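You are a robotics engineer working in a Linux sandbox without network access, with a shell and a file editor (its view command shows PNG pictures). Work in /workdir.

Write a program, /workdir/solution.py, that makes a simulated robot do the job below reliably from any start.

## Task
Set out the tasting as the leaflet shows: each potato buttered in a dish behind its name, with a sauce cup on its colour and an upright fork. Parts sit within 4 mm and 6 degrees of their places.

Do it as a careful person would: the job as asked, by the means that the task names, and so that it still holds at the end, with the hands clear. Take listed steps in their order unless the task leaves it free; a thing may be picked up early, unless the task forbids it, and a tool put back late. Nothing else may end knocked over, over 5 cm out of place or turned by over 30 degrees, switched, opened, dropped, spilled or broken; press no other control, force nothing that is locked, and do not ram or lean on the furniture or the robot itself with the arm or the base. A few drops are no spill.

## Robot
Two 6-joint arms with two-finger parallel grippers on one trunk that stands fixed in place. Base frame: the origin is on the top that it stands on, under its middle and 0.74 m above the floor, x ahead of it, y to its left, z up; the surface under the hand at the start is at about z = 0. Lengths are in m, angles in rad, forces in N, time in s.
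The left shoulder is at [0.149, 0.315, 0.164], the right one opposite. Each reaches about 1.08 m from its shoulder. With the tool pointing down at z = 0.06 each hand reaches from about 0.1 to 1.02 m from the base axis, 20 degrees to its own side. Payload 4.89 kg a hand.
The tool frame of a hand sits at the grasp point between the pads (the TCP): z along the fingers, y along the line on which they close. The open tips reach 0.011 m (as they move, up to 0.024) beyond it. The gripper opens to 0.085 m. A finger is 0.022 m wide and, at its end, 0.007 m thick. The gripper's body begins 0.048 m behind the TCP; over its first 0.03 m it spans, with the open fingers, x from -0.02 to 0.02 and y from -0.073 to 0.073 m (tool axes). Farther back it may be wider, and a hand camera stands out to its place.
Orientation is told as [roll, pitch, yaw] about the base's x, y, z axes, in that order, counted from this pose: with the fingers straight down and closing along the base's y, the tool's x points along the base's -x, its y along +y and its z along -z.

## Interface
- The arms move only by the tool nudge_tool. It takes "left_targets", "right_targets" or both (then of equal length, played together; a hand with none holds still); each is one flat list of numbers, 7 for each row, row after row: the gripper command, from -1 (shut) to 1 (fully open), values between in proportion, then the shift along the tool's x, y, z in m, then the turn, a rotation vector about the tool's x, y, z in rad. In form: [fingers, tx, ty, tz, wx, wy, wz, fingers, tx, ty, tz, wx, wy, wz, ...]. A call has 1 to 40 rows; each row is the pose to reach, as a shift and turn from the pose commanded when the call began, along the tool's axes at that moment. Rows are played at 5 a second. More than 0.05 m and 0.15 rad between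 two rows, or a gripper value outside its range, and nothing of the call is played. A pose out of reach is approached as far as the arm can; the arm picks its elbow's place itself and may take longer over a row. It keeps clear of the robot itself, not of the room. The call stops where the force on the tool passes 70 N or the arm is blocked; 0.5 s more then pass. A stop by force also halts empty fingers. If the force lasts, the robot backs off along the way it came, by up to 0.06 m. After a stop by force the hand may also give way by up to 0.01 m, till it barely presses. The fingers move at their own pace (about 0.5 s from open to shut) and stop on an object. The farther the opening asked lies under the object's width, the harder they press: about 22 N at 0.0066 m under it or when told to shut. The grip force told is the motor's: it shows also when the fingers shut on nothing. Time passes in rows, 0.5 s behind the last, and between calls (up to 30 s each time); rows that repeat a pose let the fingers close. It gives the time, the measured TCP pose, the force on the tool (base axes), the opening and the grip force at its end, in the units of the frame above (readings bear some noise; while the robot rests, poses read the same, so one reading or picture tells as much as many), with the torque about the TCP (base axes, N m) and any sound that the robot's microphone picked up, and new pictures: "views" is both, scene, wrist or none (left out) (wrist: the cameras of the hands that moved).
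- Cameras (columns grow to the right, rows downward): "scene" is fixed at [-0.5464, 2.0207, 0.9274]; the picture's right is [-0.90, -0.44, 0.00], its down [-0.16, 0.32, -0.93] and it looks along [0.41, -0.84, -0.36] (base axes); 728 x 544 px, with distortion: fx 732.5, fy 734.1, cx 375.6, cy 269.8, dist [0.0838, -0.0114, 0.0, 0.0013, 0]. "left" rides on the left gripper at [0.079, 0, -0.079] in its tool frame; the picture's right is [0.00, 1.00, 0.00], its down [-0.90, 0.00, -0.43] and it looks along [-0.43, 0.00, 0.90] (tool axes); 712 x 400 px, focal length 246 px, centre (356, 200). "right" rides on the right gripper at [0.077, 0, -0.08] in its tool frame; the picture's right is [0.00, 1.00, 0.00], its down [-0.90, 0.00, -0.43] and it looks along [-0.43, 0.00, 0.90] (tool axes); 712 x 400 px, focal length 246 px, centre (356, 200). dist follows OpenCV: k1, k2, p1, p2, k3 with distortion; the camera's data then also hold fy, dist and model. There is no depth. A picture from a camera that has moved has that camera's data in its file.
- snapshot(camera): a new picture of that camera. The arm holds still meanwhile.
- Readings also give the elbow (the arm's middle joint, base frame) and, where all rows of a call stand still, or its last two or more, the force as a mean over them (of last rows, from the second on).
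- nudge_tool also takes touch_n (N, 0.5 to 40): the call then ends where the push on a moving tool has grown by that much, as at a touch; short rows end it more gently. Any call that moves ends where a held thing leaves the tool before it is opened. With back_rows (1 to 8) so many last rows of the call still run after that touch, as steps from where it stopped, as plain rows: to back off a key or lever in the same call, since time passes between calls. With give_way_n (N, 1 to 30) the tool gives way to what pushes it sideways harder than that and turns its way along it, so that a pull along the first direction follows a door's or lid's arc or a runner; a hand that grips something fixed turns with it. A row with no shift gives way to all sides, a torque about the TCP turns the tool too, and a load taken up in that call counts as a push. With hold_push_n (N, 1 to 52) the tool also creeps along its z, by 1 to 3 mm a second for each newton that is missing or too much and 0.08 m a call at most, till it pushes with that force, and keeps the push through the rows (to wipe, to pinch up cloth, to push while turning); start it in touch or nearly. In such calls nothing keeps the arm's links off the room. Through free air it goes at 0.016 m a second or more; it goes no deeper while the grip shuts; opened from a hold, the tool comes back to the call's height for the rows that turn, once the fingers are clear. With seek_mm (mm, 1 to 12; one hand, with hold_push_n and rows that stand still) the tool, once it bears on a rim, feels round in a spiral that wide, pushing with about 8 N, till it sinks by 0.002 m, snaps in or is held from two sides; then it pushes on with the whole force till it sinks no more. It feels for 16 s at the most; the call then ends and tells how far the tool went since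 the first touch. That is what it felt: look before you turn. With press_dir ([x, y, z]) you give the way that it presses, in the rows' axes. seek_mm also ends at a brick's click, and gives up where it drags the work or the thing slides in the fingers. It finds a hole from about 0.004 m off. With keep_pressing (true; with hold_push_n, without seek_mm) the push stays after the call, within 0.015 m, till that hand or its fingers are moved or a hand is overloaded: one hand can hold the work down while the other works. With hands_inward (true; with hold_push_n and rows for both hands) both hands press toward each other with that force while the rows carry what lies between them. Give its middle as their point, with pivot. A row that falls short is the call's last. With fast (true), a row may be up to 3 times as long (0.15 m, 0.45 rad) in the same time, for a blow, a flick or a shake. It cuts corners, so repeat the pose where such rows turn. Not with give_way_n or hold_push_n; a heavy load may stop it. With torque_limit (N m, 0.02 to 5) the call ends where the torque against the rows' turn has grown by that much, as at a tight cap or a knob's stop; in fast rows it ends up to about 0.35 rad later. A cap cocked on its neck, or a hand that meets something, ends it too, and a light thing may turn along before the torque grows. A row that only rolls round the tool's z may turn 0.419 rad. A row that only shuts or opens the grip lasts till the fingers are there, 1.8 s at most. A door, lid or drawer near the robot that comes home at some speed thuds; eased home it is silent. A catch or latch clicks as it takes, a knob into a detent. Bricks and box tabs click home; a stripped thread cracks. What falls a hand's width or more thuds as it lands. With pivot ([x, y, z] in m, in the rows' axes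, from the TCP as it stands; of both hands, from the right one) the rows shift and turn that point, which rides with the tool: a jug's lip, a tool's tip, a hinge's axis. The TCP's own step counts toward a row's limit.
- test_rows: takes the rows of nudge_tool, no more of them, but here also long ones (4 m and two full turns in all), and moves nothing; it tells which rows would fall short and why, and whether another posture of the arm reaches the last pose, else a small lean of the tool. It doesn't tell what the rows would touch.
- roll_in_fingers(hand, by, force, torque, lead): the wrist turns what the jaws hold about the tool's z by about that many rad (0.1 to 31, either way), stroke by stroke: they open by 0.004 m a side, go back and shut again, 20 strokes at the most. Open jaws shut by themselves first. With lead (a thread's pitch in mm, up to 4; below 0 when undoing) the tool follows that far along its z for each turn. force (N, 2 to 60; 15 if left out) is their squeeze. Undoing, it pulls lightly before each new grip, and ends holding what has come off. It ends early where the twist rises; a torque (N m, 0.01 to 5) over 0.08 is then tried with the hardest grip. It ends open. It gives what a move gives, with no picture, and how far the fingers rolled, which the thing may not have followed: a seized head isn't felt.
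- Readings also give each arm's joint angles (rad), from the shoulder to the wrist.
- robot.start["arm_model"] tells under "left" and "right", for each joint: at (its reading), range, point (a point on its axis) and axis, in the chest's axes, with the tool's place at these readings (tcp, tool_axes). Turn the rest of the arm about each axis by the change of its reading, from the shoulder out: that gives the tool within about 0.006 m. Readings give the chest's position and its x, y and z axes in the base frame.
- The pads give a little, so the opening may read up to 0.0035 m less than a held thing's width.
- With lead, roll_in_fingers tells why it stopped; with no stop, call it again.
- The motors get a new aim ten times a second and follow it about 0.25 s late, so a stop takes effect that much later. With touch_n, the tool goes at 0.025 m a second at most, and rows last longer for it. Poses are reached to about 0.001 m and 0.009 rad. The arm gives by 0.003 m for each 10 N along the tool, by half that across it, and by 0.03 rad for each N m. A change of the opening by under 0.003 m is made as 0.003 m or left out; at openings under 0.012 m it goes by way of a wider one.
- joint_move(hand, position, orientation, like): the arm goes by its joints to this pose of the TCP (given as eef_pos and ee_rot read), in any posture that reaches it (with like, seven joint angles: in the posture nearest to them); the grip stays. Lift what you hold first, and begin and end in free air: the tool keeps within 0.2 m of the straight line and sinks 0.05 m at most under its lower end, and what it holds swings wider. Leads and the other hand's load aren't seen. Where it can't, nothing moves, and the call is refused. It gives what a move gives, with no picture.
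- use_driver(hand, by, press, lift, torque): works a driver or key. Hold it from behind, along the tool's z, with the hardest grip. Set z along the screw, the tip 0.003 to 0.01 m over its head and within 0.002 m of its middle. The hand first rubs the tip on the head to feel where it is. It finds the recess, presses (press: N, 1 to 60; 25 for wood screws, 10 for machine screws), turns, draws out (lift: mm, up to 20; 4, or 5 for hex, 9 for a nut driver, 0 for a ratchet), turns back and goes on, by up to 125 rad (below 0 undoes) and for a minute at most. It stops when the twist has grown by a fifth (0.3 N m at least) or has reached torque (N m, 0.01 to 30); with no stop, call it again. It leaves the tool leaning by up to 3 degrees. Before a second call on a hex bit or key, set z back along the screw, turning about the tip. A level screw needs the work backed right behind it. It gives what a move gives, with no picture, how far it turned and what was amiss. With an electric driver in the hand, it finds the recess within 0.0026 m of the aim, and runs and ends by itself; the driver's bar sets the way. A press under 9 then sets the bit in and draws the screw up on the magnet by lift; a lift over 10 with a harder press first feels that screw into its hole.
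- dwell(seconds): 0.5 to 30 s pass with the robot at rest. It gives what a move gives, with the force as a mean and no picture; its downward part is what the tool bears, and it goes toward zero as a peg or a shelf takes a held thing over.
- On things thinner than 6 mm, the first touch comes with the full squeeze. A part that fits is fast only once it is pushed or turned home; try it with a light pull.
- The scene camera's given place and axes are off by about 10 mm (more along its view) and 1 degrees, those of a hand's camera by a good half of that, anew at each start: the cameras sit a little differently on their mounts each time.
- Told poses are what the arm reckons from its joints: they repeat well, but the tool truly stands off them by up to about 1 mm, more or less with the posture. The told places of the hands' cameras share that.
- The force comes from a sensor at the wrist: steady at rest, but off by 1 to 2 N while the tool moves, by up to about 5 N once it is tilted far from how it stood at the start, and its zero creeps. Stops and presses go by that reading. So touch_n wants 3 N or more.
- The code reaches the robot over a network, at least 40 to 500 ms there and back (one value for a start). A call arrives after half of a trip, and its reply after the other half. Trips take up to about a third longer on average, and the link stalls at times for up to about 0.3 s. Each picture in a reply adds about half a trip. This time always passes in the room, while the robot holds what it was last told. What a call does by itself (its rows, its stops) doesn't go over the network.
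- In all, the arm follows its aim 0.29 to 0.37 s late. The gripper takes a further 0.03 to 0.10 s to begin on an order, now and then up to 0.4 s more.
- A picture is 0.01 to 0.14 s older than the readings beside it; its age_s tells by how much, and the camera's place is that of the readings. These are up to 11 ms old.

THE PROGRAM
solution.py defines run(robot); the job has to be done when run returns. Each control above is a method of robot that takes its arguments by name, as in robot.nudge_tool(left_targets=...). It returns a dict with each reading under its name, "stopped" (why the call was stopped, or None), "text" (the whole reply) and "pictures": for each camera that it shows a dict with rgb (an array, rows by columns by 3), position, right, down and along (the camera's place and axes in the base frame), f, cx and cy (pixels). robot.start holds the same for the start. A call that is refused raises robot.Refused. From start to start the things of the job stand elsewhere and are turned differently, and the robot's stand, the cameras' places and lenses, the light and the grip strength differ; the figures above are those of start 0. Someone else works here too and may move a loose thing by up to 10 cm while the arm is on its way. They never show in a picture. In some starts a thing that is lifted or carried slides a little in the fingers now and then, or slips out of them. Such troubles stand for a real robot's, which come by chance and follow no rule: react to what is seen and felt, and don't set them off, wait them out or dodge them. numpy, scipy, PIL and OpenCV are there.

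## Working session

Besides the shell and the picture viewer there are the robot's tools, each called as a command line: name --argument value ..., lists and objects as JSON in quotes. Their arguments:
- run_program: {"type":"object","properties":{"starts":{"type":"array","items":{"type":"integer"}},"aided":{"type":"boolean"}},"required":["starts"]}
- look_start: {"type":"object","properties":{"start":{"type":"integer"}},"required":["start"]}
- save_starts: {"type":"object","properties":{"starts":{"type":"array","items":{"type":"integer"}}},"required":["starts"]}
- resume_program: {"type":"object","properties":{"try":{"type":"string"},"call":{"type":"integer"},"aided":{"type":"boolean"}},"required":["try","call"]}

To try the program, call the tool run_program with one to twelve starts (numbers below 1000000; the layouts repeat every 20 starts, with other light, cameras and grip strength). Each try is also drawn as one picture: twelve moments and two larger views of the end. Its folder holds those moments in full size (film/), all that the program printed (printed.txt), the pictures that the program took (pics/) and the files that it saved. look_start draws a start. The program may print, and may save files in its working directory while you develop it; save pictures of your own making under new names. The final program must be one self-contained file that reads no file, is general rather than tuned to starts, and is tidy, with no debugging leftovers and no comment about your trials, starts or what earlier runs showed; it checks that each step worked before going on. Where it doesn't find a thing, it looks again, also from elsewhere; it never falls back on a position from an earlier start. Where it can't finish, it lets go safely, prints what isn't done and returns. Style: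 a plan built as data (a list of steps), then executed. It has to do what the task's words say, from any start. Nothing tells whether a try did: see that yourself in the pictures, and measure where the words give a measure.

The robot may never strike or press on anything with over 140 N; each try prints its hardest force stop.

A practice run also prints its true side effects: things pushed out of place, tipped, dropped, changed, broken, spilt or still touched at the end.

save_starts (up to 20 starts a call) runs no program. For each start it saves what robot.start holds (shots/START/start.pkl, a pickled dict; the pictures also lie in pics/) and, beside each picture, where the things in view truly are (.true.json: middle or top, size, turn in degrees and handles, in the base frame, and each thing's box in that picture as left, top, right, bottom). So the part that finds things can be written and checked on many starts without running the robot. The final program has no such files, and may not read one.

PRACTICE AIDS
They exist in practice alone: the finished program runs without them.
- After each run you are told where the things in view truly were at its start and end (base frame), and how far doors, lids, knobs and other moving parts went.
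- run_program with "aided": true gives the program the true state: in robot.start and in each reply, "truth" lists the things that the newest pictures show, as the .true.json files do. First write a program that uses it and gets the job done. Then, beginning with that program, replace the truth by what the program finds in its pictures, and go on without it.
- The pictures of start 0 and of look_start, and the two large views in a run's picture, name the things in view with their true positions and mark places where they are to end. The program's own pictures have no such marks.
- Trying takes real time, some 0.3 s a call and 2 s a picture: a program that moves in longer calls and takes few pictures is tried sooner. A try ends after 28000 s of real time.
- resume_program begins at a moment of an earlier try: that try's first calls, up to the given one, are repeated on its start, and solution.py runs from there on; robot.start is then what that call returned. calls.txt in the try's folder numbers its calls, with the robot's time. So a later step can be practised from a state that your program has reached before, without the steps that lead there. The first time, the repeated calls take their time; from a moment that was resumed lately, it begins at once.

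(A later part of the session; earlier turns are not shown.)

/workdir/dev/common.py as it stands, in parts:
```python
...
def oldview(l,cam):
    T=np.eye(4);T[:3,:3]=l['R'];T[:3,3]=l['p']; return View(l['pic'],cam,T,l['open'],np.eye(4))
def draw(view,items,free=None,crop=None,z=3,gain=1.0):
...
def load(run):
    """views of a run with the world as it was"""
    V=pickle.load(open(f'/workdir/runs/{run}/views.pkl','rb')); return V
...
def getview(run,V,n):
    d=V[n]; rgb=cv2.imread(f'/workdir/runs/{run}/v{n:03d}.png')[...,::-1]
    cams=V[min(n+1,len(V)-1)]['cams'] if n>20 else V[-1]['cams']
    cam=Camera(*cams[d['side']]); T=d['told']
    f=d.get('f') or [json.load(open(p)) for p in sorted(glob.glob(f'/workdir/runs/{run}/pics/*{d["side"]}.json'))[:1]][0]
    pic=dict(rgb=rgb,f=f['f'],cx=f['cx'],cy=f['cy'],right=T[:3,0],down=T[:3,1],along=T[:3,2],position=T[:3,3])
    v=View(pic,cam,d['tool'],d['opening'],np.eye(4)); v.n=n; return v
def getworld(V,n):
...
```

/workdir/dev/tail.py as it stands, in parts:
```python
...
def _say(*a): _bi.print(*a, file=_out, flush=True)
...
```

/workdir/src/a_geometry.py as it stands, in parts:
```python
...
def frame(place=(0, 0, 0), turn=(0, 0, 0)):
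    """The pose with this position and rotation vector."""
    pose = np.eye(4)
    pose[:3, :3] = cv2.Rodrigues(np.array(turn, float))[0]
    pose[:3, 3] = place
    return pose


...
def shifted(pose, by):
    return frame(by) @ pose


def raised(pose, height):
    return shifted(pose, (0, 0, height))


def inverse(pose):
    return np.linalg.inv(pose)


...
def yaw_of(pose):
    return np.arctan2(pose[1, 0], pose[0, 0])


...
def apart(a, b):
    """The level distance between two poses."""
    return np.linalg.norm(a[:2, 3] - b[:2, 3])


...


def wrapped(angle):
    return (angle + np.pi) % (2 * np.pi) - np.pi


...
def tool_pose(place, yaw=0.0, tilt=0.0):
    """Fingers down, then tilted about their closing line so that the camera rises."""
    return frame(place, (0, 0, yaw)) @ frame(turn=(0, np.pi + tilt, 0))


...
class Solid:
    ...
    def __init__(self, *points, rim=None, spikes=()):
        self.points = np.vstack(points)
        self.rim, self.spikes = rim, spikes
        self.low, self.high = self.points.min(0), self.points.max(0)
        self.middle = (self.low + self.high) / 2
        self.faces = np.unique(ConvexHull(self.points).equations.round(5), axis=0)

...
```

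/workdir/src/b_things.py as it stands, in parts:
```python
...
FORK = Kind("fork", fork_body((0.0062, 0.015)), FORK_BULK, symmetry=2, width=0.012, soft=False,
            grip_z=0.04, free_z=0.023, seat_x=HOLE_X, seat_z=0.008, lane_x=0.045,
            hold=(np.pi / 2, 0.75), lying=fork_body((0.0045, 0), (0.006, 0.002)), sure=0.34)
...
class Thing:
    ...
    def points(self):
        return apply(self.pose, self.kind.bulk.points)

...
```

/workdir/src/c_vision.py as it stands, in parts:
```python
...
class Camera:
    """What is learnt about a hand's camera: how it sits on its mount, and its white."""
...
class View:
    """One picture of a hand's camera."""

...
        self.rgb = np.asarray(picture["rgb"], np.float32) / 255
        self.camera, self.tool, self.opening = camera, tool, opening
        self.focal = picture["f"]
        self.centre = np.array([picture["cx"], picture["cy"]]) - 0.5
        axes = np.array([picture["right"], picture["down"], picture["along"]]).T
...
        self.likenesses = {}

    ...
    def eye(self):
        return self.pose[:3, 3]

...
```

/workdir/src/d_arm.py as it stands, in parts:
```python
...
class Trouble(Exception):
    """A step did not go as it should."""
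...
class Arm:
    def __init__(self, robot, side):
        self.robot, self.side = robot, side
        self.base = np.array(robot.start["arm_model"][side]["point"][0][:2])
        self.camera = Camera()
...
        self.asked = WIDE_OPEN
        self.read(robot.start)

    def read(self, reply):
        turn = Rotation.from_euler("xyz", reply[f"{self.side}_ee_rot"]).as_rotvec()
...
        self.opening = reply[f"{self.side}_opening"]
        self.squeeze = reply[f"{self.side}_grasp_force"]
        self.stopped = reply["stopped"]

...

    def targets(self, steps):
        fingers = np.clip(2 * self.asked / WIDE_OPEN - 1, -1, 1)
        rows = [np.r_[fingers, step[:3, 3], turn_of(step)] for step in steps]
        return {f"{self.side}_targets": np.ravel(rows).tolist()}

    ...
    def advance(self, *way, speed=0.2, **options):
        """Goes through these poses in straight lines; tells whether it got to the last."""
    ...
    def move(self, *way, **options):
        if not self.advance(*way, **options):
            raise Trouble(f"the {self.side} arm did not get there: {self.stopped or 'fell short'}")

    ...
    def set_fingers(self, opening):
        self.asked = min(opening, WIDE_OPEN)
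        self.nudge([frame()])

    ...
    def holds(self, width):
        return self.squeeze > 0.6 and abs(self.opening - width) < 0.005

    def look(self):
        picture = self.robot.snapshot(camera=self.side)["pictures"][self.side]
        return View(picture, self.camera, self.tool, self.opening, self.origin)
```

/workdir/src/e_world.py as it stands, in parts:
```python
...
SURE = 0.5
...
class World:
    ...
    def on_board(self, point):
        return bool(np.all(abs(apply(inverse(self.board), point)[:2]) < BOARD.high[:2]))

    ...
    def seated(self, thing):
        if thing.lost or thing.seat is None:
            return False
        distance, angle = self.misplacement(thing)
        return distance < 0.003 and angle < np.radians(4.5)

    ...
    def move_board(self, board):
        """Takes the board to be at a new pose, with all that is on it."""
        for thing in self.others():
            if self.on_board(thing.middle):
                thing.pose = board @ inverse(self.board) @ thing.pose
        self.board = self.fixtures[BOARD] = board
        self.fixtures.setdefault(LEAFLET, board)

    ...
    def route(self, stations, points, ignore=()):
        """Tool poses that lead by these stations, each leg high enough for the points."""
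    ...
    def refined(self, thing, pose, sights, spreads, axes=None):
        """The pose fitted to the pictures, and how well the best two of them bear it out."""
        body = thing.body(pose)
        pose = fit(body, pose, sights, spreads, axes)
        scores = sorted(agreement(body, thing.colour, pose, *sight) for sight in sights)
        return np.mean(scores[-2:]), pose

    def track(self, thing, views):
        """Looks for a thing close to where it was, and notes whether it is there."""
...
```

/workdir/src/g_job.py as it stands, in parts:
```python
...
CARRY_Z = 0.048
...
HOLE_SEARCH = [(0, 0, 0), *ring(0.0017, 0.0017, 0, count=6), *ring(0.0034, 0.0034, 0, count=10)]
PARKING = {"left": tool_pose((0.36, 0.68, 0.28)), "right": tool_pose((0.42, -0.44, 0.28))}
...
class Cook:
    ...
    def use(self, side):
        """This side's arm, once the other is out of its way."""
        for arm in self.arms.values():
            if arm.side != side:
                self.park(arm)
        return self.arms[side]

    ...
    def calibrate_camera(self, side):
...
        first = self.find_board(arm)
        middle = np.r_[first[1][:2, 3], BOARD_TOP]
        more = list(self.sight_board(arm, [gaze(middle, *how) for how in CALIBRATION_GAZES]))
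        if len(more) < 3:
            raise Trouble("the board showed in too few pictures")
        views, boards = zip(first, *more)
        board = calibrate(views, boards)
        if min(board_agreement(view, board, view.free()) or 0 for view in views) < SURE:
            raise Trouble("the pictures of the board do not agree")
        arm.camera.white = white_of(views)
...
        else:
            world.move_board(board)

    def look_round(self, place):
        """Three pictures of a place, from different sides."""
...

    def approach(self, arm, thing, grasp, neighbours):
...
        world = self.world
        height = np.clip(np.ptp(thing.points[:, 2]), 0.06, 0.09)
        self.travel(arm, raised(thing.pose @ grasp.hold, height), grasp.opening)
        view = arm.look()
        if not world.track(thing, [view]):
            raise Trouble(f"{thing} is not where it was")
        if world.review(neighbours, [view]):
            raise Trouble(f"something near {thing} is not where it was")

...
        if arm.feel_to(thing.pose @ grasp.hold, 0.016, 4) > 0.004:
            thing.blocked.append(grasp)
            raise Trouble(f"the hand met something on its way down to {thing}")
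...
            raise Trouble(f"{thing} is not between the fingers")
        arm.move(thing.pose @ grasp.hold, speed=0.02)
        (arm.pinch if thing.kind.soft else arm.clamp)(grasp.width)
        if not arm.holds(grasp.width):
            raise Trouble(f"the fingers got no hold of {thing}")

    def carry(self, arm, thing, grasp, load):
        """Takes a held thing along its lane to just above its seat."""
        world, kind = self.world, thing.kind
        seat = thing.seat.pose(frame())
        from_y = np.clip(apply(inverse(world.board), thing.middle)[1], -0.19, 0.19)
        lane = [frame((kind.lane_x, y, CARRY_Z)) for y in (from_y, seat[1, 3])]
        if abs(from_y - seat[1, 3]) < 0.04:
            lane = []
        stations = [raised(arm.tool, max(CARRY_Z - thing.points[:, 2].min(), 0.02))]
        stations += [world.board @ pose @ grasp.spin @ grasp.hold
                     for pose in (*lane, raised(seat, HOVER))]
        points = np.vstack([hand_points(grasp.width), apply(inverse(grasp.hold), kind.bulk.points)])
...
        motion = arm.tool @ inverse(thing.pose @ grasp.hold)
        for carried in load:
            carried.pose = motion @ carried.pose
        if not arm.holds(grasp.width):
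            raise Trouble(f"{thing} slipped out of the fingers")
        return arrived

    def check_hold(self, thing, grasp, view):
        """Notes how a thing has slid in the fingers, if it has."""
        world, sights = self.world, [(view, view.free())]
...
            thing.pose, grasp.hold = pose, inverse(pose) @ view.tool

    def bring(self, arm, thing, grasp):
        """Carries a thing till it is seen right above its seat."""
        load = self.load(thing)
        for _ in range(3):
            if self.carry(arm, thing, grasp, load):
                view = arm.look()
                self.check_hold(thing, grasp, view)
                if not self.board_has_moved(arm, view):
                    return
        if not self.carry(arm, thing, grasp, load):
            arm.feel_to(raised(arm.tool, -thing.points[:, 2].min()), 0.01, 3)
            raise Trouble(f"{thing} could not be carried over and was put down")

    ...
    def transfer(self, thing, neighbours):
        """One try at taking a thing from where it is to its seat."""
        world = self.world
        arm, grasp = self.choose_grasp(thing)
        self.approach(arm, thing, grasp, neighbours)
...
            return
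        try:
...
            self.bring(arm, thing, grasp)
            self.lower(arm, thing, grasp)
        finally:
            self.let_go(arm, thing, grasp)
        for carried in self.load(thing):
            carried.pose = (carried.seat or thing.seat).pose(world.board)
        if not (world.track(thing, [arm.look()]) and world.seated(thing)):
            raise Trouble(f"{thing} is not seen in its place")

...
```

View /tmp/m.png

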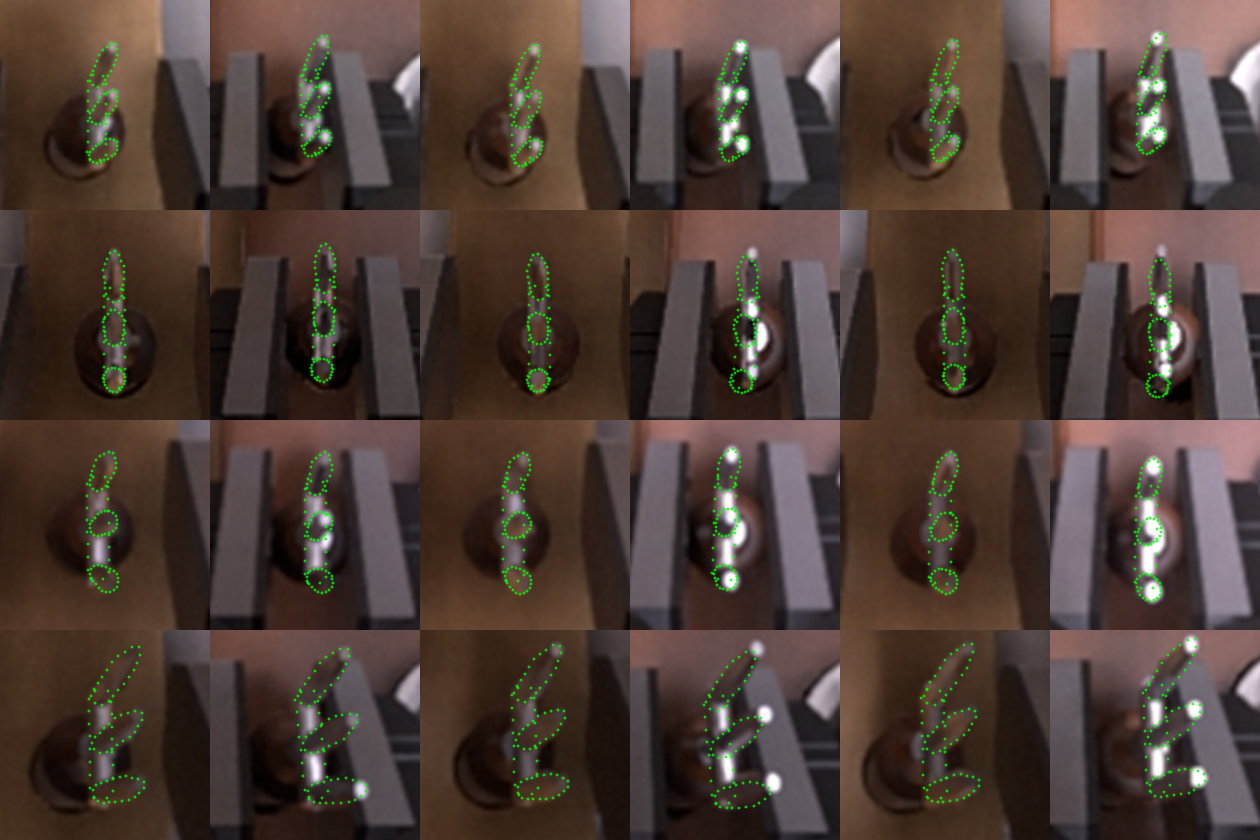

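```bash
cd /workdir && python - <<'E'
import re
def sub(f,a,b):
    s=open(f).read(); assert s.count(a)==1,(f,a,s.count(a)); open(f,'w').write(s.replace(a,b))
sub('src/c_vision.py','''    def __init__(self, picture, camera, tool, opening):''','''    def __init__(self, picture, camera, tool, opening, origin):''')
sub('src/c_vision.py','''        self.told = frame(picture["position"], Rotation.from_matrix(axes).as_rotvec())''','''        self.told = origin @ frame(picture["position"], Rotation.from_matrix(axes).as_rotvec())''')
sub('src/d_arm.py','''        self.camera = Camera()
''','''        self.camera = Camera()
        self.origin = frame()   # makes this arm's reckoning agree with the other's
''')
sub('src/d_arm.py','''        self.tool = frame(reply[f"{self.side}_eef_pos"], turn) @ tool_pose((0, 0, 0))''','''        self.tool = self.origin @ frame(reply[f"{self.side}_eef_pos"], turn) @ tool_pose((0, 0, 0))''')
sub('src/d_arm.py','''    def targets(self, steps):''','''    def correct(self, by):
        self.origin, self.tool = by @ self.origin, by @ self.tool

    def targets(self, steps):''')
sub('src/d_arm.py','self.tool, self.opening)','self.tool, self.opening, self.origin)')
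sub('src/g_job.py','''        self.world.move_board(board)

    def look_round''','''        if world.board is not None and same_place(board, world.board):
            arm.correct(world.board @ inverse(board))
        else:
            world.move_board(board)

    def look_round''')
sub('src/g_job.py','''        arm = self.use(side)
        first =''','''        world, arm = self.world, self.use(side)
        first =''')
sub('src/a_geometry.py','''def wrapped(angle):''','''def same_place(a, b):
    """Whether two poses differ by no more than two measurements of one thing may."""
    return apart(a, b) < 0.004 and abs(yaw_of(inverse(a) @ b)) < 0.02


def wrapped(angle):''')
sub('src/g_job.py','''        slides = np.array([0.003, 0.0005, 0.003, 0.005, 0.1, 0.01])
        unmoved, _ = world.refined(thing, thing.pose, sights, slides / 20, view.tool)
        fits = [world.refined(thing, raised(thing.pose, -sunk), sights, slides, view.tool)
                for sunk in (0, 0.004, 0.008)]
        score, pose = max(fits, key=itemgetter(0))
        if score > max(unmoved + 0.2, SURE):
            thing.pose, grasp.hold = pose, inverse(pose) @ view.tool
''','''        centred = world.refined(thing, thing.pose, sights, CENTRING, view.tool)
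        slid = max((world.refined(thing, raised(thing.pose, -sunk), sights, SLIDING, view.tool)
                    for sunk in (0, 0.004, 0.008)), key=itemgetter(0))
        score, pose = slid if slid[0] > centred[0] + 0.15 else centred
        if score > SURE:
            thing.pose, grasp.hold = pose, inverse(pose) @ view.tool
''')
sub('src/g_job.py','''HOLE_SEARCH =''','''# How a thing may shift and turn in the tool's axes as the pads take it, and if it slides.
CENTRING = (0.0002, 0.0005, 0.0002, 0.002, 0.002, 0.01)
SLIDING = (0.003, 0.0005, 0.003, 0.005, 0.1, 0.01)
HOLE_SEARCH =''')
sub('src/g_job.py','''        load = self.load(thing)
        for _ in range(3):''','''        load = self.load(thing)
        for _ in range(3):''')
sub('src/g_job.py','''        stations = [raised(arm.tool, max(CARRY_Z - thing.points[:, 2].min(), 0.02))]
''','''        stations = [raised(arm.tool, max(CARRY_Z - thing.points[:, 2].min(), 0.02))]
''')
sub('src/g_job.py','''        arrived = arm.advance(*world.route(stations, points, load), speed=0.12)
''','''        arrived = (arm.advance(stations[0], speed=0.03)
                   and arm.advance(*world.route(stations, points, load), speed=0.12))
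''')
# closer look before moving something that is in its seat
sub('src/g_job.py','''    def approach(self, arm, thing, grasp, neighbours):
        """Brings the open fingers down round a thing, looking before and after."""
        world = self.world
        height''','''    def approach(self, arm, thing, grasp, neighbours):
        """Brings the open fingers above a thing, and looks whether all is as it was."""
        world = self.world
        height''')
sub('src/g_job.py','''            raise Trouble(f"something near {thing} is not where it was")
        if arm.feel_to''','''            raise Trouble(f"something near {thing} is not where it was")

    def take(self, arm, thing, grasp):
        """Brings the fingers down round a thing, centres them on it and closes them."""
        if arm.feel_to''')
sub('src/g_job.py','''        if not world.track(thing, [arm.look()]):
            raise Trouble(f"{thing} is not between the fingers")
        arm.move(thing.pose @ grasp.hold, speed=0.02)
''','''        if not self.world.track(thing, [arm.look()]):
            raise Trouble(f"{thing} is not between the fingers")
        arm.move(thing.pose @ grasp.hold, speed=0.02)
        (arm.pinch if thing.kind.soft else arm.clamp)(grasp.width)
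        if not arm.holds(grasp.width):
            raise Trouble(f"the fingers got no hold of {thing}")
''')
sub('src/g_job.py','''        try:
            self.approach(arm, thing, grasp, neighbours)
            (arm.pinch if thing.kind.soft else arm.clamp)(grasp.width)
            if not arm.holds(grasp.width):
                raise Trouble(f"the fingers got no hold of {thing}")
            self.bring''','''        self.approach(arm, thing, grasp, neighbours)
        if world.seated(thing):
            return
        try:
            self.take(arm, thing, grasp)
            self.bring''')
sub('dev/common.py',"v=View(pic,cam,d['tool'],d['opening'])","v=View(pic,cam,d['tool'],d['opening'],np.eye(4))")
sub('dev/common.py',"l['open'])","l['open'],np.eye(4))")
E
cat > dev/x2.py <<'E'

_let_go = Cook.let_go
def _lg(c, arm, thing, grasp):
    if thing.kind is FORK and c.world.on_board(arm.tool[:3, 3]):
        t = arm.tool.copy()
        arm.set_fingers(0.018); _say('  FORKVIEWS'); arm.look()
        for p in ((0, .025, .01), (-.007, .025, .01), (.007, .025, .01)):
            arm.move(shifted(t, p), speed=0.05)
            if p[0]: arm.look()
        arm.move(shifted(t, (0, .025, .03)), speed=0.05); arm.set_fingers(0.03)
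        for p in ((-.01, 0, .03), (.01, 0, .03)):
            arm.move(shifted(t, p), speed=0.05); arm.look()
        arm.move(shifted(t, (.01, 0, .09)))
        for p in ((-.05, .05, .09), (.03, .04, .09)):
            arm.move(shifted(t, p)); arm.look()
        arm.move(shifted(t, (0, 0, .09)))
    else: _let_go(c, arm, thing, grasp)
Cook.let_go = _lg
E
./build.sh dev dev/x2.py
```

```text
1525 solution.py
```

run_program --starts '[8,11,12,13,14,15,16,17]' --aided true

```text
start 8: the program ran to its end; ended at 928 s after 449 calls; force stops 0; side effects: none; picture: runs/020_start8/film.png
truly, at the start (base frame, m): tasting board middle [0.327, 0.012, 0.012], turned -89.0 degrees; oval dish middle [0.283, 0.328, 0.013], turned -90.0 degrees; baked russet potato middle [0.433, -0.271, 0.021], turned 4.0 degrees; butter cube middle [0.283, -0.433, 0.013], turned -87.0 degrees; orange sauce cup middle [0.322, 0.497, 0.021], turned -92.0 degrees; tasting fork middle [0.22, -0.264, 0.055], turned -90.0 degrees; oval dish middle [0.287, 0.418, 0.013], turned -95.0 degrees; baked red potato middle [0.321, -0.27, 0.021], turned -3.0 degrees; butter cube middle [0.339, -0.433, 0.013], turned -94.0 degrees; white sauce cup middle [0.466, 0.491, 0.021], turned -92.0 degrees; tasting fork middle [0.22, -0.308, 0.055], turned -90.0 degrees; oval dish middle [0.419, 0.323, 0.013], turned -93.0 degrees; baked gold potato middle [0.433, -0.352, 0.021], turned 2.0 degrees; butter cube middle [0.395, -0.433, 0.013], turned -89.0 degrees; green sauce cup middle [0.25, 0.5, 0.021], turned -92.0 degrees; tasting fork middle [0.22, -0.352, 0.055], turned -90.0 degrees
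truly, at the end (base frame, m): tasting board middle [0.327, 0.012, 0.012], turned -89.0 degrees; oval dish middle [0.354, -0.113, 0.029], turned -89.0 degrees; baked russet potato middle [0.348, 0.138, 0.042], turned 1.0 degrees; butter cube middle [0.351, 0.054, 0.062], turned -89.0 degrees; orange sauce cup middle [0.265, 0.137, 0.033], turned -89.0 degrees; tasting fork middle [0.426, -0.112, 0.055], turned -88.0 degrees; oval dish middle [0.351, 0.055, 0.029], turned -89.0 degrees; baked red potato middle [0.351, 0.055, 0.042], turned 1.0 degrees; butter cube middle [0.349, 0.138, 0.062], turned -89.0 degrees; white sauce cup middle [0.267, 0.053, 0.033], turned -91.0 degrees; tasting fork middle [0.425, -0.028, 0.055], turned -89.0 degrees; oval dish middle [0.353, -0.03, 0.029], turned -89.0 degrees; baked gold potato middle [0.353, -0.028, 0.042], turned 1.0 degrees; butter cube middle [0.352, -0.03, 0.062], turned -89.0 degrees; green sauce cup middle [0.268, -0.031, 0.033], turned -92.0 degrees; tasting fork middle [0.423, 0.056, 0.055], turned -88.0 degrees
The tasting is set out.

start 11: the program ran to its end; ended at 871 s after 448 calls; force stops 0; side effects: none; picture: runs/020_start11/film.png
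truly, at the start (base frame, m): tasting board middle [0.322, 0.018, 0.012], turned -87.0 degrees; oval dish middle [0.256, 0.309, 0.013], turned -89.0 degrees; baked russet potato middle [0.42, -0.256, 0.021], turned 3.0 degrees; butter cube middle [0.268, -0.416, 0.013], turned -88.0 degrees; tasting fork middle [0.208, -0.246, 0.055], turned -91.0 degrees; baked red potato middle [0.308, -0.254, 0.021], turned -4.0 degrees; butter cube middle [0.324, -0.417, 0.013], turned -95.0 degrees; white sauce cup middle [0.436, 0.475, 0.021], turned -91.0 degrees; tasting fork middle [0.207, -0.29, 0.055], turned -91.0 degrees; oval dish middle [0.392, 0.306, 0.013], turned -92.0 degrees; baked gold potato middle [0.419, -0.338, 0.021], turned 1.0 degrees; butter cube middle [0.38, -0.418, 0.013], turned -90.0 degrees; tasting fork middle [0.206, -0.334, 0.055], turned -91.0 degrees; oval dish middle [0.394, 0.396, 0.013], turned -89.0 degrees; baked purple potato middle [0.306, -0.336, 0.021], turned -6.0 degrees; butter cube middle [0.436, -0.419, 0.013], turned -86.0 degrees
truly, at the end (base frame, m): tasting board middle [0.322, 0.018, 0.012], turned -87.0 degrees; oval dish middle [0.349, -0.023, 0.029], turned -87.0 degrees; baked russet potato middle [0.341, 0.145, 0.042], turned 4.0 degrees; butter cube middle [0.344, 0.062, 0.062], turned -87.0 degrees; orange sauce cup middle [0.255, 0.141, 0.033], turned -88.0 degrees; tasting fork middle [0.426, -0.103, 0.055], turned -87.0 degrees; oval dish middle [0.342, 0.145, 0.029], turned -87.0 degrees; baked red potato middle [0.345, 0.061, 0.042], turned 3.0 degrees; butter cube middle [0.342, 0.145, 0.062], turned -87.0 degrees; white sauce cup middle [0.261, 0.057, 0.033], turned -88.0 degrees; tasting fork middle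 [0.421, -0.018, 0.055], turned -87.0 degrees; oval dish middle [0.354, -0.106, 0.029], turned -87.0 degrees; baked gold potato middle [0.35, -0.023, 0.042], turned 2.0 degrees; butter cube middle [0.35, -0.023, 0.062], turned -87.0 degrees; green sauce cup middle [0.264, -0.027, 0.033], turned -88.0 degrees; tasting fork middle [0.416, 0.065, 0.055], turned -87.0 degrees
The tasting is set out.

start 12: the program ran to its end; ended at 875 s after 496 calls; force stops 0; side effects: none; picture: runs/020_start12/film.png
truly, at the start (base frame, m): tasting board middle [0.32, 0.029, 0.012], turned -91.0 degrees; oval dish middle [0.263, 0.282, 0.013], turned -88.0 degrees; baked russet potato middle [0.413, -0.284, 0.021], turned 3.0 degrees; butter cube middle [0.261, -0.444, 0.013], turned -88.0 degrees; orange sauce cup middle [0.295, 0.452, 0.021], turned -90.0 degrees; tasting fork middle [0.201, -0.274, 0.055], turned -91.0 degrees; oval dish middle [0.263, 0.372, 0.013], turned -93.0 degrees; baked red potato middle [0.301, -0.282, 0.021], turned -4.0 degrees; butter cube middle [0.317, -0.445, 0.013], turned -95.0 degrees; white sauce cup middle [0.439, 0.452, 0.021], turned -90.0 degrees; tasting fork middle [0.2, -0.318, 0.055], turned -91.0 degrees; oval dish middle [0.399, 0.282, 0.013], turned -91.0 degrees; baked gold potato middle [0.412, -0.366, 0.021], turned 1.0 degrees; butter cube middle [0.373, -0.446, 0.013], turned -90.0 degrees; green sauce cup middle [0.223, 0.452, 0.021], turned -90.0 degrees; tasting fork middle [0.199, -0.362, 0.055], turned -91.0 degrees
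truly, at the end (base frame, m): tasting board middle [0.326, 0.043, 0.012], turned -90.0 degrees; oval dish middle [0.35, -0.084, 0.029], turned -91.0 degrees; baked russet potato middle [0.349, 0.168, 0.042], turned 0.0 degrees; butter cube middle [0.35, 0.084, 0.062], turned -90.0 degrees; orange sauce cup middle [0.266, 0.168, 0.033], turned -90.0 degrees; tasting fork middle [0.422, -0.084, 0.055], turned -90.0 degrees; oval dish middle [0.351, 0.084, 0.029], turned -91.0 degrees; baked red potato middle [0.35, 0.083, 0.042], turned 0.0 degrees; butter cube middle [0.35, 0.168, 0.062], turned -90.0 degrees; white sauce cup middle [0.267, 0.084, 0.033], turned -89.0 degrees; tasting fork middle [0.422, 0.0, 0.055], turned -91.0 degrees; oval dish middle [0.35, 0.0, 0.029], turned -91.0 degrees; baked gold potato middle [0.352, 0.001, 0.042], turned -1.0 degrees; butter cube middle [0.351, 0.001, 0.062], turned -90.0 degrees; green sauce cup middle [0.266, 0.001, 0.033], turned -91.0 degrees; tasting fork middle [0.422, 0.084, 0.055], turned -90.0 degrees
setting out the dish at PURPLE: the white dish is not between the fingers
setting out the fork at RUSSET: the right arm did not get there: fell short
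setting out the fork at RUSSET: the right arm did not get there: fell short
setting out the fork at RUSSET: the right arm did not get there: fell short
setting out the fork at RUSSET: the right arm did not get there: fell short
setting out the fork at RUSSET: the right arm did not get there: fell short
setting out the fork at RUSSET: the right arm did not get there: fell short
checking the board: the right arm did not get there: fell short
checking the board: the right arm did not get there: fell short
checking the board: the right arm did not get there: fell short
checking the board: the right arm did not get there: fell short
checking the board: the right arm did not get there: fell short
checking the board: the right arm did not get there: fell short
putting right the fork at RUSSET: the right arm did not get there: fell short
putting right the fork at RUSSET: the right arm did not get there: fell short
putting right the fork at RUSSET: the right arm did not get there: fell short
putting right the fork at RUSSET: the right arm did not get there: fell short
putting right the fork at RUSSET: the right arm did not get there: fell short
putting right the fork at RUSSET: the right arm did not get there: fell short
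clearing the hands: the right arm did not get there: fell short
clearing the hands: the right arm did not get there: fell short
clearing the hands: the right arm did not get there: fell short
clearing the hands: the right arm did not get there: fell short
clearing the hands: the right arm did not get there: fell short
clearing the hands: the right arm did not get there: fell short
Not done: the fork at RUSSET; clearing the hands

start 13: the program ran to its end; ended at 944 s after 480 calls; force stops 0; side effects: none; picture: runs/020_start13/film.png
truly, at the start (base frame, m): tasting board middle [0.357, 0.025, 0.012], turned -92.0 degrees; oval dish middle [0.275, 0.312, 0.013], turned -86.0 degrees; baked russet potato middle [0.41, -0.243, 0.021], turned 2.0 degrees; butter cube middle [0.257, -0.402, 0.013], turned -89.0 degrees; orange sauce cup middle [0.302, 0.483, 0.021], turned -88.0 degrees; tasting fork middle [0.198, -0.231, 0.055], turned -92.0 degrees; oval dish middle [0.272, 0.402, 0.013], turned -91.0 degrees; baked red potato middle [0.298, -0.24, 0.021], turned -5.0 degrees; butter cube middle [0.312, -0.403, 0.013], turned -96.0 degrees; white sauce cup middle [0.446, 0.487, 0.021], turned -88.0 degrees; tasting fork middle [0.197, -0.275, 0.055], turned -92.0 degrees; oval dish middle [0.411, 0.316, 0.013], turned -89.0 degrees; baked gold potato middle [0.408, -0.325, 0.021], turned 0.0 degrees; butter cube middle [0.368, -0.405, 0.013], turned -91.0 degrees; green sauce cup middle [0.23, 0.481, 0.021], turned -88.0 degrees; tasting fork middle [0.196, -0.319, 0.055], turned -92.0 degrees
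truly, at the end (base frame, m): tasting board middle [0.357, 0.025, 0.012], turned -92.0 degrees; oval dish middle [0.381, -0.017, 0.029], turned -91.0 degrees; baked russet potato middle [0.388, 0.15, 0.042], turned -2.0 degrees; butter cube middle [0.377, -0.103, 0.062], turned -92.0 degrees; orange sauce cup middle [0.302, 0.154, 0.033], turned -91.0 degrees; tasting fork middle [0.448, -0.105, 0.055], turned -93.0 degrees; oval dish middle [0.388, 0.151, 0.029], turned -92.0 degrees; baked red potato middle [0.384, 0.066, 0.042], turned -3.0 degrees; butter cube middle [0.384, 0.066, 0.062], turned -92.0 degrees; white sauce cup middle [0.299, 0.07, 0.033], turned -91.0 degrees; tasting fork middle [0.451, -0.021, 0.055], turned -93.0 degrees; oval dish middle [0.376, -0.102, 0.029], turned -93.0 degrees; baked gold potato middle [0.38, -0.018, 0.042], turned -3.0 degrees; butter cube middle [0.387, 0.149, 0.062], turned -92.0 degrees; green sauce cup middle [0.295, -0.014, 0.033], turned -90.0 degrees; tasting fork middle [0.455, 0.063, 0.055], turned -93.0 degrees
setting out the potato at RUSSET: the russet potato is not where it was
setting out the fork at RUSSET: the right arm did not get there: fell short
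setting out the fork at RUSSET: the right arm did not get there: fell short
setting out the fork at RUSSET: the right arm did not get there: fell short
setting out the fork at RUSSET: the right arm did not get there: fell short
The tasting is set out.

start 14: the program ran to its end; ended at 4092 s after 1596 calls; force stops 0; side effects: none; picture: runs/020_start14/film.png
truly, at the start (base frame, m): tasting board middle [0.343, 0.022, 0.012], turned -95.0 degrees; oval dish middle [0.248, 0.327, 0.013], turned -93.0 degrees; baked russet potato middle [0.426, -0.284, 0.021], turned 2.0 degrees; butter cube middle [0.271, -0.441, 0.013], turned -89.0 degrees; orange sauce cup middle [0.295, 0.494, 0.021], turned -95.0 degrees; tasting fork middle [0.214, -0.269, 0.055], turned -92.0 degrees; oval dish middle [0.256, 0.417, 0.013], turned -98.0 degrees; white sauce cup middle [0.439, 0.481, 0.021], turned -95.0 degrees; tasting fork middle [0.213, -0.313, 0.055], turned -92.0 degrees; oval dish middle [0.384, 0.315, 0.013], turned -96.0 degrees; baked gold potato middle [0.423, -0.366, 0.021], turned 0.0 degrees; butter cube middle [0.383, -0.445, 0.013], turned -91.0 degrees; green sauce cup middle [0.224, 0.5, 0.021], turned -95.0 degrees; tasting fork middle [0.211, -0.357, 0.055], turned -92.0 degrees; oval dish middle [0.392, 0.405, 0.013], turned -93.0 degrees; baked purple potato middle [0.311, -0.361, 0.021], turned -7.0 degrees
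truly, at the end (base frame, m): tasting board middle [0.35, 0.033, 0.012], turned -95.0 degrees; oval dish middle [0.371, -0.012, 0.029], turned -93.0 degrees; baked russet potato middle [0.385, 0.156, 0.042], turned -3.0 degrees; orange sauce cup middle [0.294, 0.151, 0.041], turned -104.0 degrees; tasting fork middle [0.431, -0.114, 0.071], turned -94.0 degrees; oval dish middle [0.386, 0.156, 0.029], turned -95.0 degrees; baked red potato middle [0.378, 0.072, 0.042], turned -4.0 degrees; butter cube middle [0.385, 0.155, 0.062], turned -95.0 degrees; white sauce cup middle [0.287, 0.068, 0.041], turned -104.0 degrees; tasting fork middle [0.438, -0.03, 0.071], turned -94.0 degrees; oval dish middle [0.365, -0.095, 0.029], turned -95.0 degrees; baked gold potato middle [0.367, -0.016, 0.042], turned -8.0 degrees; butter cube middle [0.379, 0.071, 0.062], turned -95.0 degrees; green sauce cup middle [0.28, -0.016, 0.041], turned -104.0 degrees; tasting fork middle [0.445, 0.053, 0.071], turned -94.0 degrees; oval dish middle [0.379, 0.072, 0.029], turned -94.0 degrees
t the dish at PURPLE: the white dish is not where it was
putting right the dish at PURPLE: the white dish is not where it was
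putting right the dish at PURPLE: there is no way to take the white dish
putting right the dish at PURPLE: the white dish is not where it was
putting right the dish at PURPLE: the white dish is not where it was
putting right the dish at RED: not found: the white dish
putting right the dish at RUSSET: there is no way to take the white dish
putting right the dish at RUSSET: there is no way to take the white dish
putting right the dish at RUSSET: there is no way to take the white dish
putting right the dish at RUSSET: there is no way to take the white dish
putting right the dish at RUSSET: there is no way to take the white dish
putting right the dish at RUSSET: there is no way to take the white dish
putting right the potato at RUSSET: the dish at RUSSET is missing
putting right the potato at RED: the dish at RED is missing
putting right the potato at GOLD: the gold potato is not seen in its place
putting right the potato at GOLD: the gold potato is not seen in its place
putting right the potato at GOLD: the dish at GOLD is missing
putting right the potato at PURPLE: the dish at PURPLE is missing
putting right the butter cube at RUSSET: the potato at RUSSET is missing
putting right the butter cube at RED: the potato at RED is missing
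putting right the butter cube at GOLD: the potato at GOLD is missing
putting right the butter cube at PURPLE: the potato at PURPLE is missing
putting right the fork at RED: the hand met something on its way down to the brown fork
putting right the fork at RED: the brown fork is not seen in its place
putting right the fork at RUSSET: there is no way to take the brown fork
putting right the fork at RUSSET: there is no way to take the brown fork
putting right the fork at RUSSET: there is no way to take the brown fork
putting right the fork at RUSSET: there is no way to take the brown fork
putting right the fork at RUSSET: there is no way to take the brown fork
putting right the fork at RUSSET: there is no way to take the brown fork
Not done: the dish at PURPLE; the dish at GOLD; the dish at RED; the dish at RUSSET; the potato at RUSSET; the potato at RED; the potato at GOLD; the potato at PURPLE; the butter cube at RUSSET; the butter cube at RED; the butter cube at GOLD; the butter cube at PURPLE; the sauce cup at PURPLE; the sauce cup at GOLD; the sauce cup at RED; the sauce cup at RUSSET; the fork at RUSSET

start 15: the program ran to its end; ended at 4505 s after 1906 calls; force stops 0; side effects: none; picture: runs/020_start15/film.png
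truly, at the start (base frame, m): tasting board middle [0.345, 0.022, 0.012], turned -91.0 degrees; oval dish middle [0.271, 0.328, 0.013], turned -88.0 degrees; baked russet potato middle [0.404, -0.273, 0.021], turned 10.0 degrees; butter cube middle [0.274, -0.451, 0.013], turned -81.0 degrees; orange sauce cup middle [0.303, 0.498, 0.021], turned -90.0 degrees; tasting fork middle [0.192, -0.29, 0.055], turned -84.0 degrees; oval dish middle [0.271, 0.418, 0.013], turned -93.0 degrees; baked red potato middle [0.292, -0.285, 0.021], turned 3.0 degrees; butter cube middle [0.329, -0.445, 0.013], turned -88.0 degrees; white sauce cup middle [0.447, 0.498, 0.021], turned -90.0 degrees; tasting fork middle [0.197, -0.334, 0.055], turned -84.0 degrees; oval dish middle [0.407, 0.328, 0.013], turned -91.0 degrees; baked gold potato middle [0.413, -0.354, 0.021], turned 8.0 degrees; butter cube middle [0.385, -0.438, 0.013], turned -83.0 degrees; green sauce cup middle [0.231, 0.498, 0.021], turned -90.0 degrees; tasting fork middle [0.202, -0.377, 0.055], turned -84.0 degrees
truly, at the end (base frame, m): tasting board middle [0.349, 0.033, 0.012], turned -89.0 degrees; oval dish middle [0.376, -0.007, 0.029], turned -87.0 degrees; baked russet potato middle [0.373, 0.149, 0.045], turned 0.0 degrees; butter cube middle [0.488, 0.032, 0.009], turned 133.0 degrees; orange sauce cup middle [0.289, 0.148, 0.041], turned 87.0 degrees; tasting fork middle [0.439, -0.104, 0.071], turned -89.0 degrees; oval dish middle [0.372, 0.148, 0.031], turned -91.0 degrees; baked red potato middle [0.373, 0.079, 0.042], turned -7.0 degrees; butter cube middle [0.376, -0.005, 0.062], turned -85.0 degrees; white sauce cup middle [0.291, 0.082, 0.039], turned -93.0 degrees; tasting fork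 middle [0.441, -0.02, 0.071], turned -84.0 degrees; oval dish middle [0.375, -0.094, 0.029], turned -89.0 degrees; baked gold potato middle [0.376, -0.004, 0.042], turned 5.0 degrees; butter cube middle [0.373, 0.152, 0.064], turned -88.0 degrees; green sauce cup middle [0.293, -0.002, 0.039], turned -158.0 degrees; tasting fork middle [0.443, 0.066, 0.071], turned 82.0 degrees
h at PURPLE is missing
putting right the butter cube at RED: the potato at RED is missing
putting right the butter cube at GOLD: the potato at GOLD is missing
putting right the butter cube at PURPLE: the potato at PURPLE is missing
putting right the sauce cup at GOLD: the green sauce cup is not seen in its place
putting right the sauce cup at GOLD: the green sauce cup is not seen in its place
putting right the sauce cup at GOLD: the green sauce cup is not where it was
putting right the sauce cup at GOLD: the green sauce cup is not where it was
putting right the sauce cup at GOLD: the green sauce cup is not where it was
putting right the sauce cup at GOLD: the green sauce cup is not where it was
putting right the sauce cup at RED: the white sauce cup is not seen in its place
putting right the sauce cup at RED: the white sauce cup is not seen in its place
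putting right the sauce cup at RED: the white sauce cup is not seen in its place
putting right the sauce cup at RED: the white sauce cup is not seen in its place
putting right the sauce cup at RED: the white sauce cup is not where it was
putting right the sauce cup at RED: the white sauce cup is not where it was
putting right the sauce cup at RUSSET: the left arm did not get there: stopped in row 11 (left hand): the held thing left the tool; the commanded pose is now the measured one
putting right the sauce cup at RUSSET: the orange sauce cup is not between the fingers
putting right the sauce cup at RUSSET: the orange sauce cup is not where it was
putting right the sauce cup at RUSSET: the orange sauce cup is not where it was
putting right the sauce cup at RUSSET: the orange sauce cup is not between the fingers
putting right the fork at RED: the brown fork is not seen in its place
putting right the fork at RUSSET: there is no way to take the brown fork
putting right the fork at RUSSET: the brown fork is not where it was
putting right the fork at RUSSET: the brown fork is not where it was
putting right the fork at RUSSET: the brown fork is not where it was
putting right the fork at RUSSET: there is no way to take the brown fork
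putting right the fork at RUSSET: the brown fork is not where it was
Not done: the dish at PURPLE; the dish at GOLD; the dish at RED; the potato at RED; the potato at GOLD; the potato at PURPLE; the butter cube at RUSSET; the butter cube at RED; the butter cube at GOLD; the butter cube at PURPLE; the sauce cup at PURPLE; the sauce cup at GOLD; the sauce cup at RED; the fork at RUSSET

start 16: the program ran to its end; ended at 873 s after 465 calls; force stops 0; side effects: none; picture: runs/020_start16/film.png
truly, at the start (base frame, m): tasting board middle [0.331, 0.07, 0.012], turned -90.0 degrees; oval dish middle [0.263, 0.332, 0.013], turned -88.0 degrees; baked russet potato middle [0.425, -0.226, 0.021], turned 4.0 degrees; orange sauce cup middle [0.295, 0.502, 0.021], turned -90.0 degrees; tasting fork middle [0.213, -0.219, 0.055], turned -90.0 degrees; oval dish middle [0.263, 0.422, 0.013], turned -93.0 degrees; white sauce cup middle [0.439, 0.502, 0.021], turned -90.0 degrees; tasting fork middle [0.213, -0.263, 0.055], turned -90.0 degrees; oval dish middle [0.399, 0.332, 0.013], turned -91.0 degrees; baked gold potato middle [0.425, -0.308, 0.021], turned 2.0 degrees; butter cube middle [0.387, -0.389, 0.013], turned -89.0 degrees; green sauce cup middle [0.223, 0.502, 0.021], turned -90.0 degrees; tasting fork middle [0.212, -0.307, 0.055], turned -90.0 degrees; oval dish middle [0.399, 0.422, 0.013], turned -88.0 degrees; baked purple potato middle [0.312, -0.308, 0.021], turned -5.0 degrees; butter cube middle [0.443, -0.389, 0.013], turned -85.0 degrees
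truly, at the end (base frame, m): tasting board middle [0.331, 0.07, 0.012], turned -90.0 degrees; oval dish middle [0.357, -0.056, 0.029], turned -89.0 degrees; baked russet potato middle [0.357, 0.195, 0.042], turned 1.0 degrees; orange sauce cup middle [0.27, 0.196, 0.033], turned -91.0 degrees; tasting fork middle [0.428, -0.056, 0.055], turned -90.0 degrees; oval dish middle [0.357, 0.197, 0.029], turned -90.0 degrees; baked red potato middle [0.357, 0.112, 0.042], turned 0.0 degrees; butter cube middle [0.359, 0.196, 0.062], turned -90.0 degrees; white sauce cup middle [0.272, 0.112, 0.033], turned -89.0 degrees; tasting fork middle [0.429, 0.028, 0.055], turned -90.0 degrees; oval dish middle [0.356, 0.028, 0.029], turned -90.0 degrees; baked gold potato middle [0.357, 0.028, 0.042], turned 0.0 degrees; butter cube middle [0.356, 0.028, 0.062], turned -90.0 degrees; green sauce cup middle [0.271, 0.028, 0.033], turned -92.0 degrees; oval dish middle [0.356, 0.113, 0.029], turned -90.0 degrees; baked purple potato middle [0.357, -0.056, 0.042], turned 0.0 degrees
setting out the fork at RUSSET: the right arm did not get there: fell short
setting out the fork at RUSSET: the right arm did not get there: fell short
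setting out the fork at RUSSET: the right arm did not get there: fell short
setting out the fork at RUSSET: the right arm did not get there: fell short
setting out the fork at RUSSET: the right arm did not get there: fell short
setting out the fork at RUSSET: the right arm did not get there: fell short
checking the board: the right arm did not get there: fell short
checking the board: the right arm did not get there: fell short
checking the board: the right arm did not get there: fell short
checking the board: the right arm did not get there: fell short
The tasting is set out.

start 17: the program ran to its end; ended at 787 s after 465 calls; force stops 0; side effects: none; picture: runs/020_start17/film.png
truly, at the start (base frame, m): tasting board middle [0.328, 0.012, 0.012], turned -89.0 degrees; oval dish middle [0.289, 0.304, 0.013], turned -85.0 degrees; baked russet potato middle [0.407, -0.252, 0.021], turned 6.0 degrees; butter cube middle [0.264, -0.42, 0.013], turned -85.0 degrees; orange sauce cup middle [0.311, 0.476, 0.021], turned -87.0 degrees; tasting fork middle [0.195, -0.253, 0.055], turned -88.0 degrees; oval dish middle [0.284, 0.394, 0.013], turned -90.0 degrees; baked red potato middle [0.295, -0.256, 0.021], turned -1.0 degrees; butter cube middle [0.32, -0.418, 0.013], turned -92.0 degrees; white sauce cup middle [0.455, 0.485, 0.021], turned -87.0 degrees; tasting fork middle [0.196, -0.297, 0.055], turned -88.0 degrees; oval dish middle [0.425, 0.312, 0.013], turned -88.0 degrees; baked gold potato middle [0.41, -0.333, 0.021], turned 4.0 degrees; butter cube middle [0.376, -0.416, 0.013], turned -87.0 degrees; green sauce cup middle [0.239, 0.471, 0.021], turned -87.0 degrees; tasting fork middle [0.198, -0.341, 0.055], turned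 -88.0 degrees
truly, at the end (base frame, m): tasting board middle [0.332, 0.025, 0.012], turned -88.0 degrees; oval dish middle [0.361, -0.101, 0.029], turned -87.0 degrees; baked russet potato middle [0.353, 0.15, 0.042], turned 2.0 degrees; butter cube middle [0.358, -0.017, 0.062], turned -88.0 degrees; orange sauce cup middle [0.268, 0.149, 0.033], turned -83.0 degrees; tasting fork middle [0.434, -0.098, 0.055], turned -88.0 degrees; oval dish middle [0.357, 0.067, 0.029], turned -89.0 degrees; baked red potato middle [0.356, 0.068, 0.042], turned 3.0 degrees; butter cube middle [0.353, 0.15, 0.062], turned -88.0 degrees; white sauce cup middle [0.27, 0.064, 0.033], turned -82.0 degrees; tasting fork middle [0.43, -0.014, 0.055], turned -88.0 degrees; oval dish middle [0.359, -0.017, 0.029], turned -88.0 degrees; baked gold potato middle [0.357, -0.016, 0.042], turned 1.0 degrees; butter cube middle [0.356, 0.067, 0.062], turned -88.0 degrees; green sauce cup middle [0.274, -0.02, 0.033], turned -83.0 degrees; tasting fork middle [0.427, 0.07, 0.055], turned -88.0 degrees
setting out the fork at PURPLE: the brown fork is not seen in its place
setting out the fork at RUSSET: the right arm did not get there: fell short
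setting out the fork at RUSSET: the right arm did not get there: fell short
setting out the fork at RUSSET: the right arm did not get there: fell short
setting out the fork at RUSSET: the right arm did not get there: fell short
setting out the fork at RUSSET: the right arm did not get there: fell short
setting out the fork at RUSSET: the right arm did not get there: fell short
checking the board: the right arm did not get there: fell short
checking the board: the right arm did not get there: fell short
checking the board: the right arm did not get there: fell short
checking the board: the right arm did not get there: fell short
checking the board: the right arm did not get there: fell short
checking the board: the right arm did not get there: fell short
putting right the fork at RUSSET: the right arm did not get there: fell short
putting right the fork at RUSSET: the right arm did not get there: fell short
putting right the fork at RUSSET: the right arm did not get there: fell short
putting right the fork at RUSSET: the right arm did not get there: fell short
putting right the fork at RUSSET: the right arm did not get there: fell short
putting right the fork at RUSSET: the right arm did not get there: fell short
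clearing the hands: the right arm did not get there: fell short
clearing the hands: the right arm did not get there: fell short
clearing the hands: the right arm did not get there: fell short
clearing the hands: the right arm did not get there: fell short
clearing the hands: the right arm did not get there: fell short
clearing the hands: the right arm did not get there: fell short
Not done: the fork at RUSSET; clearing the hands
```

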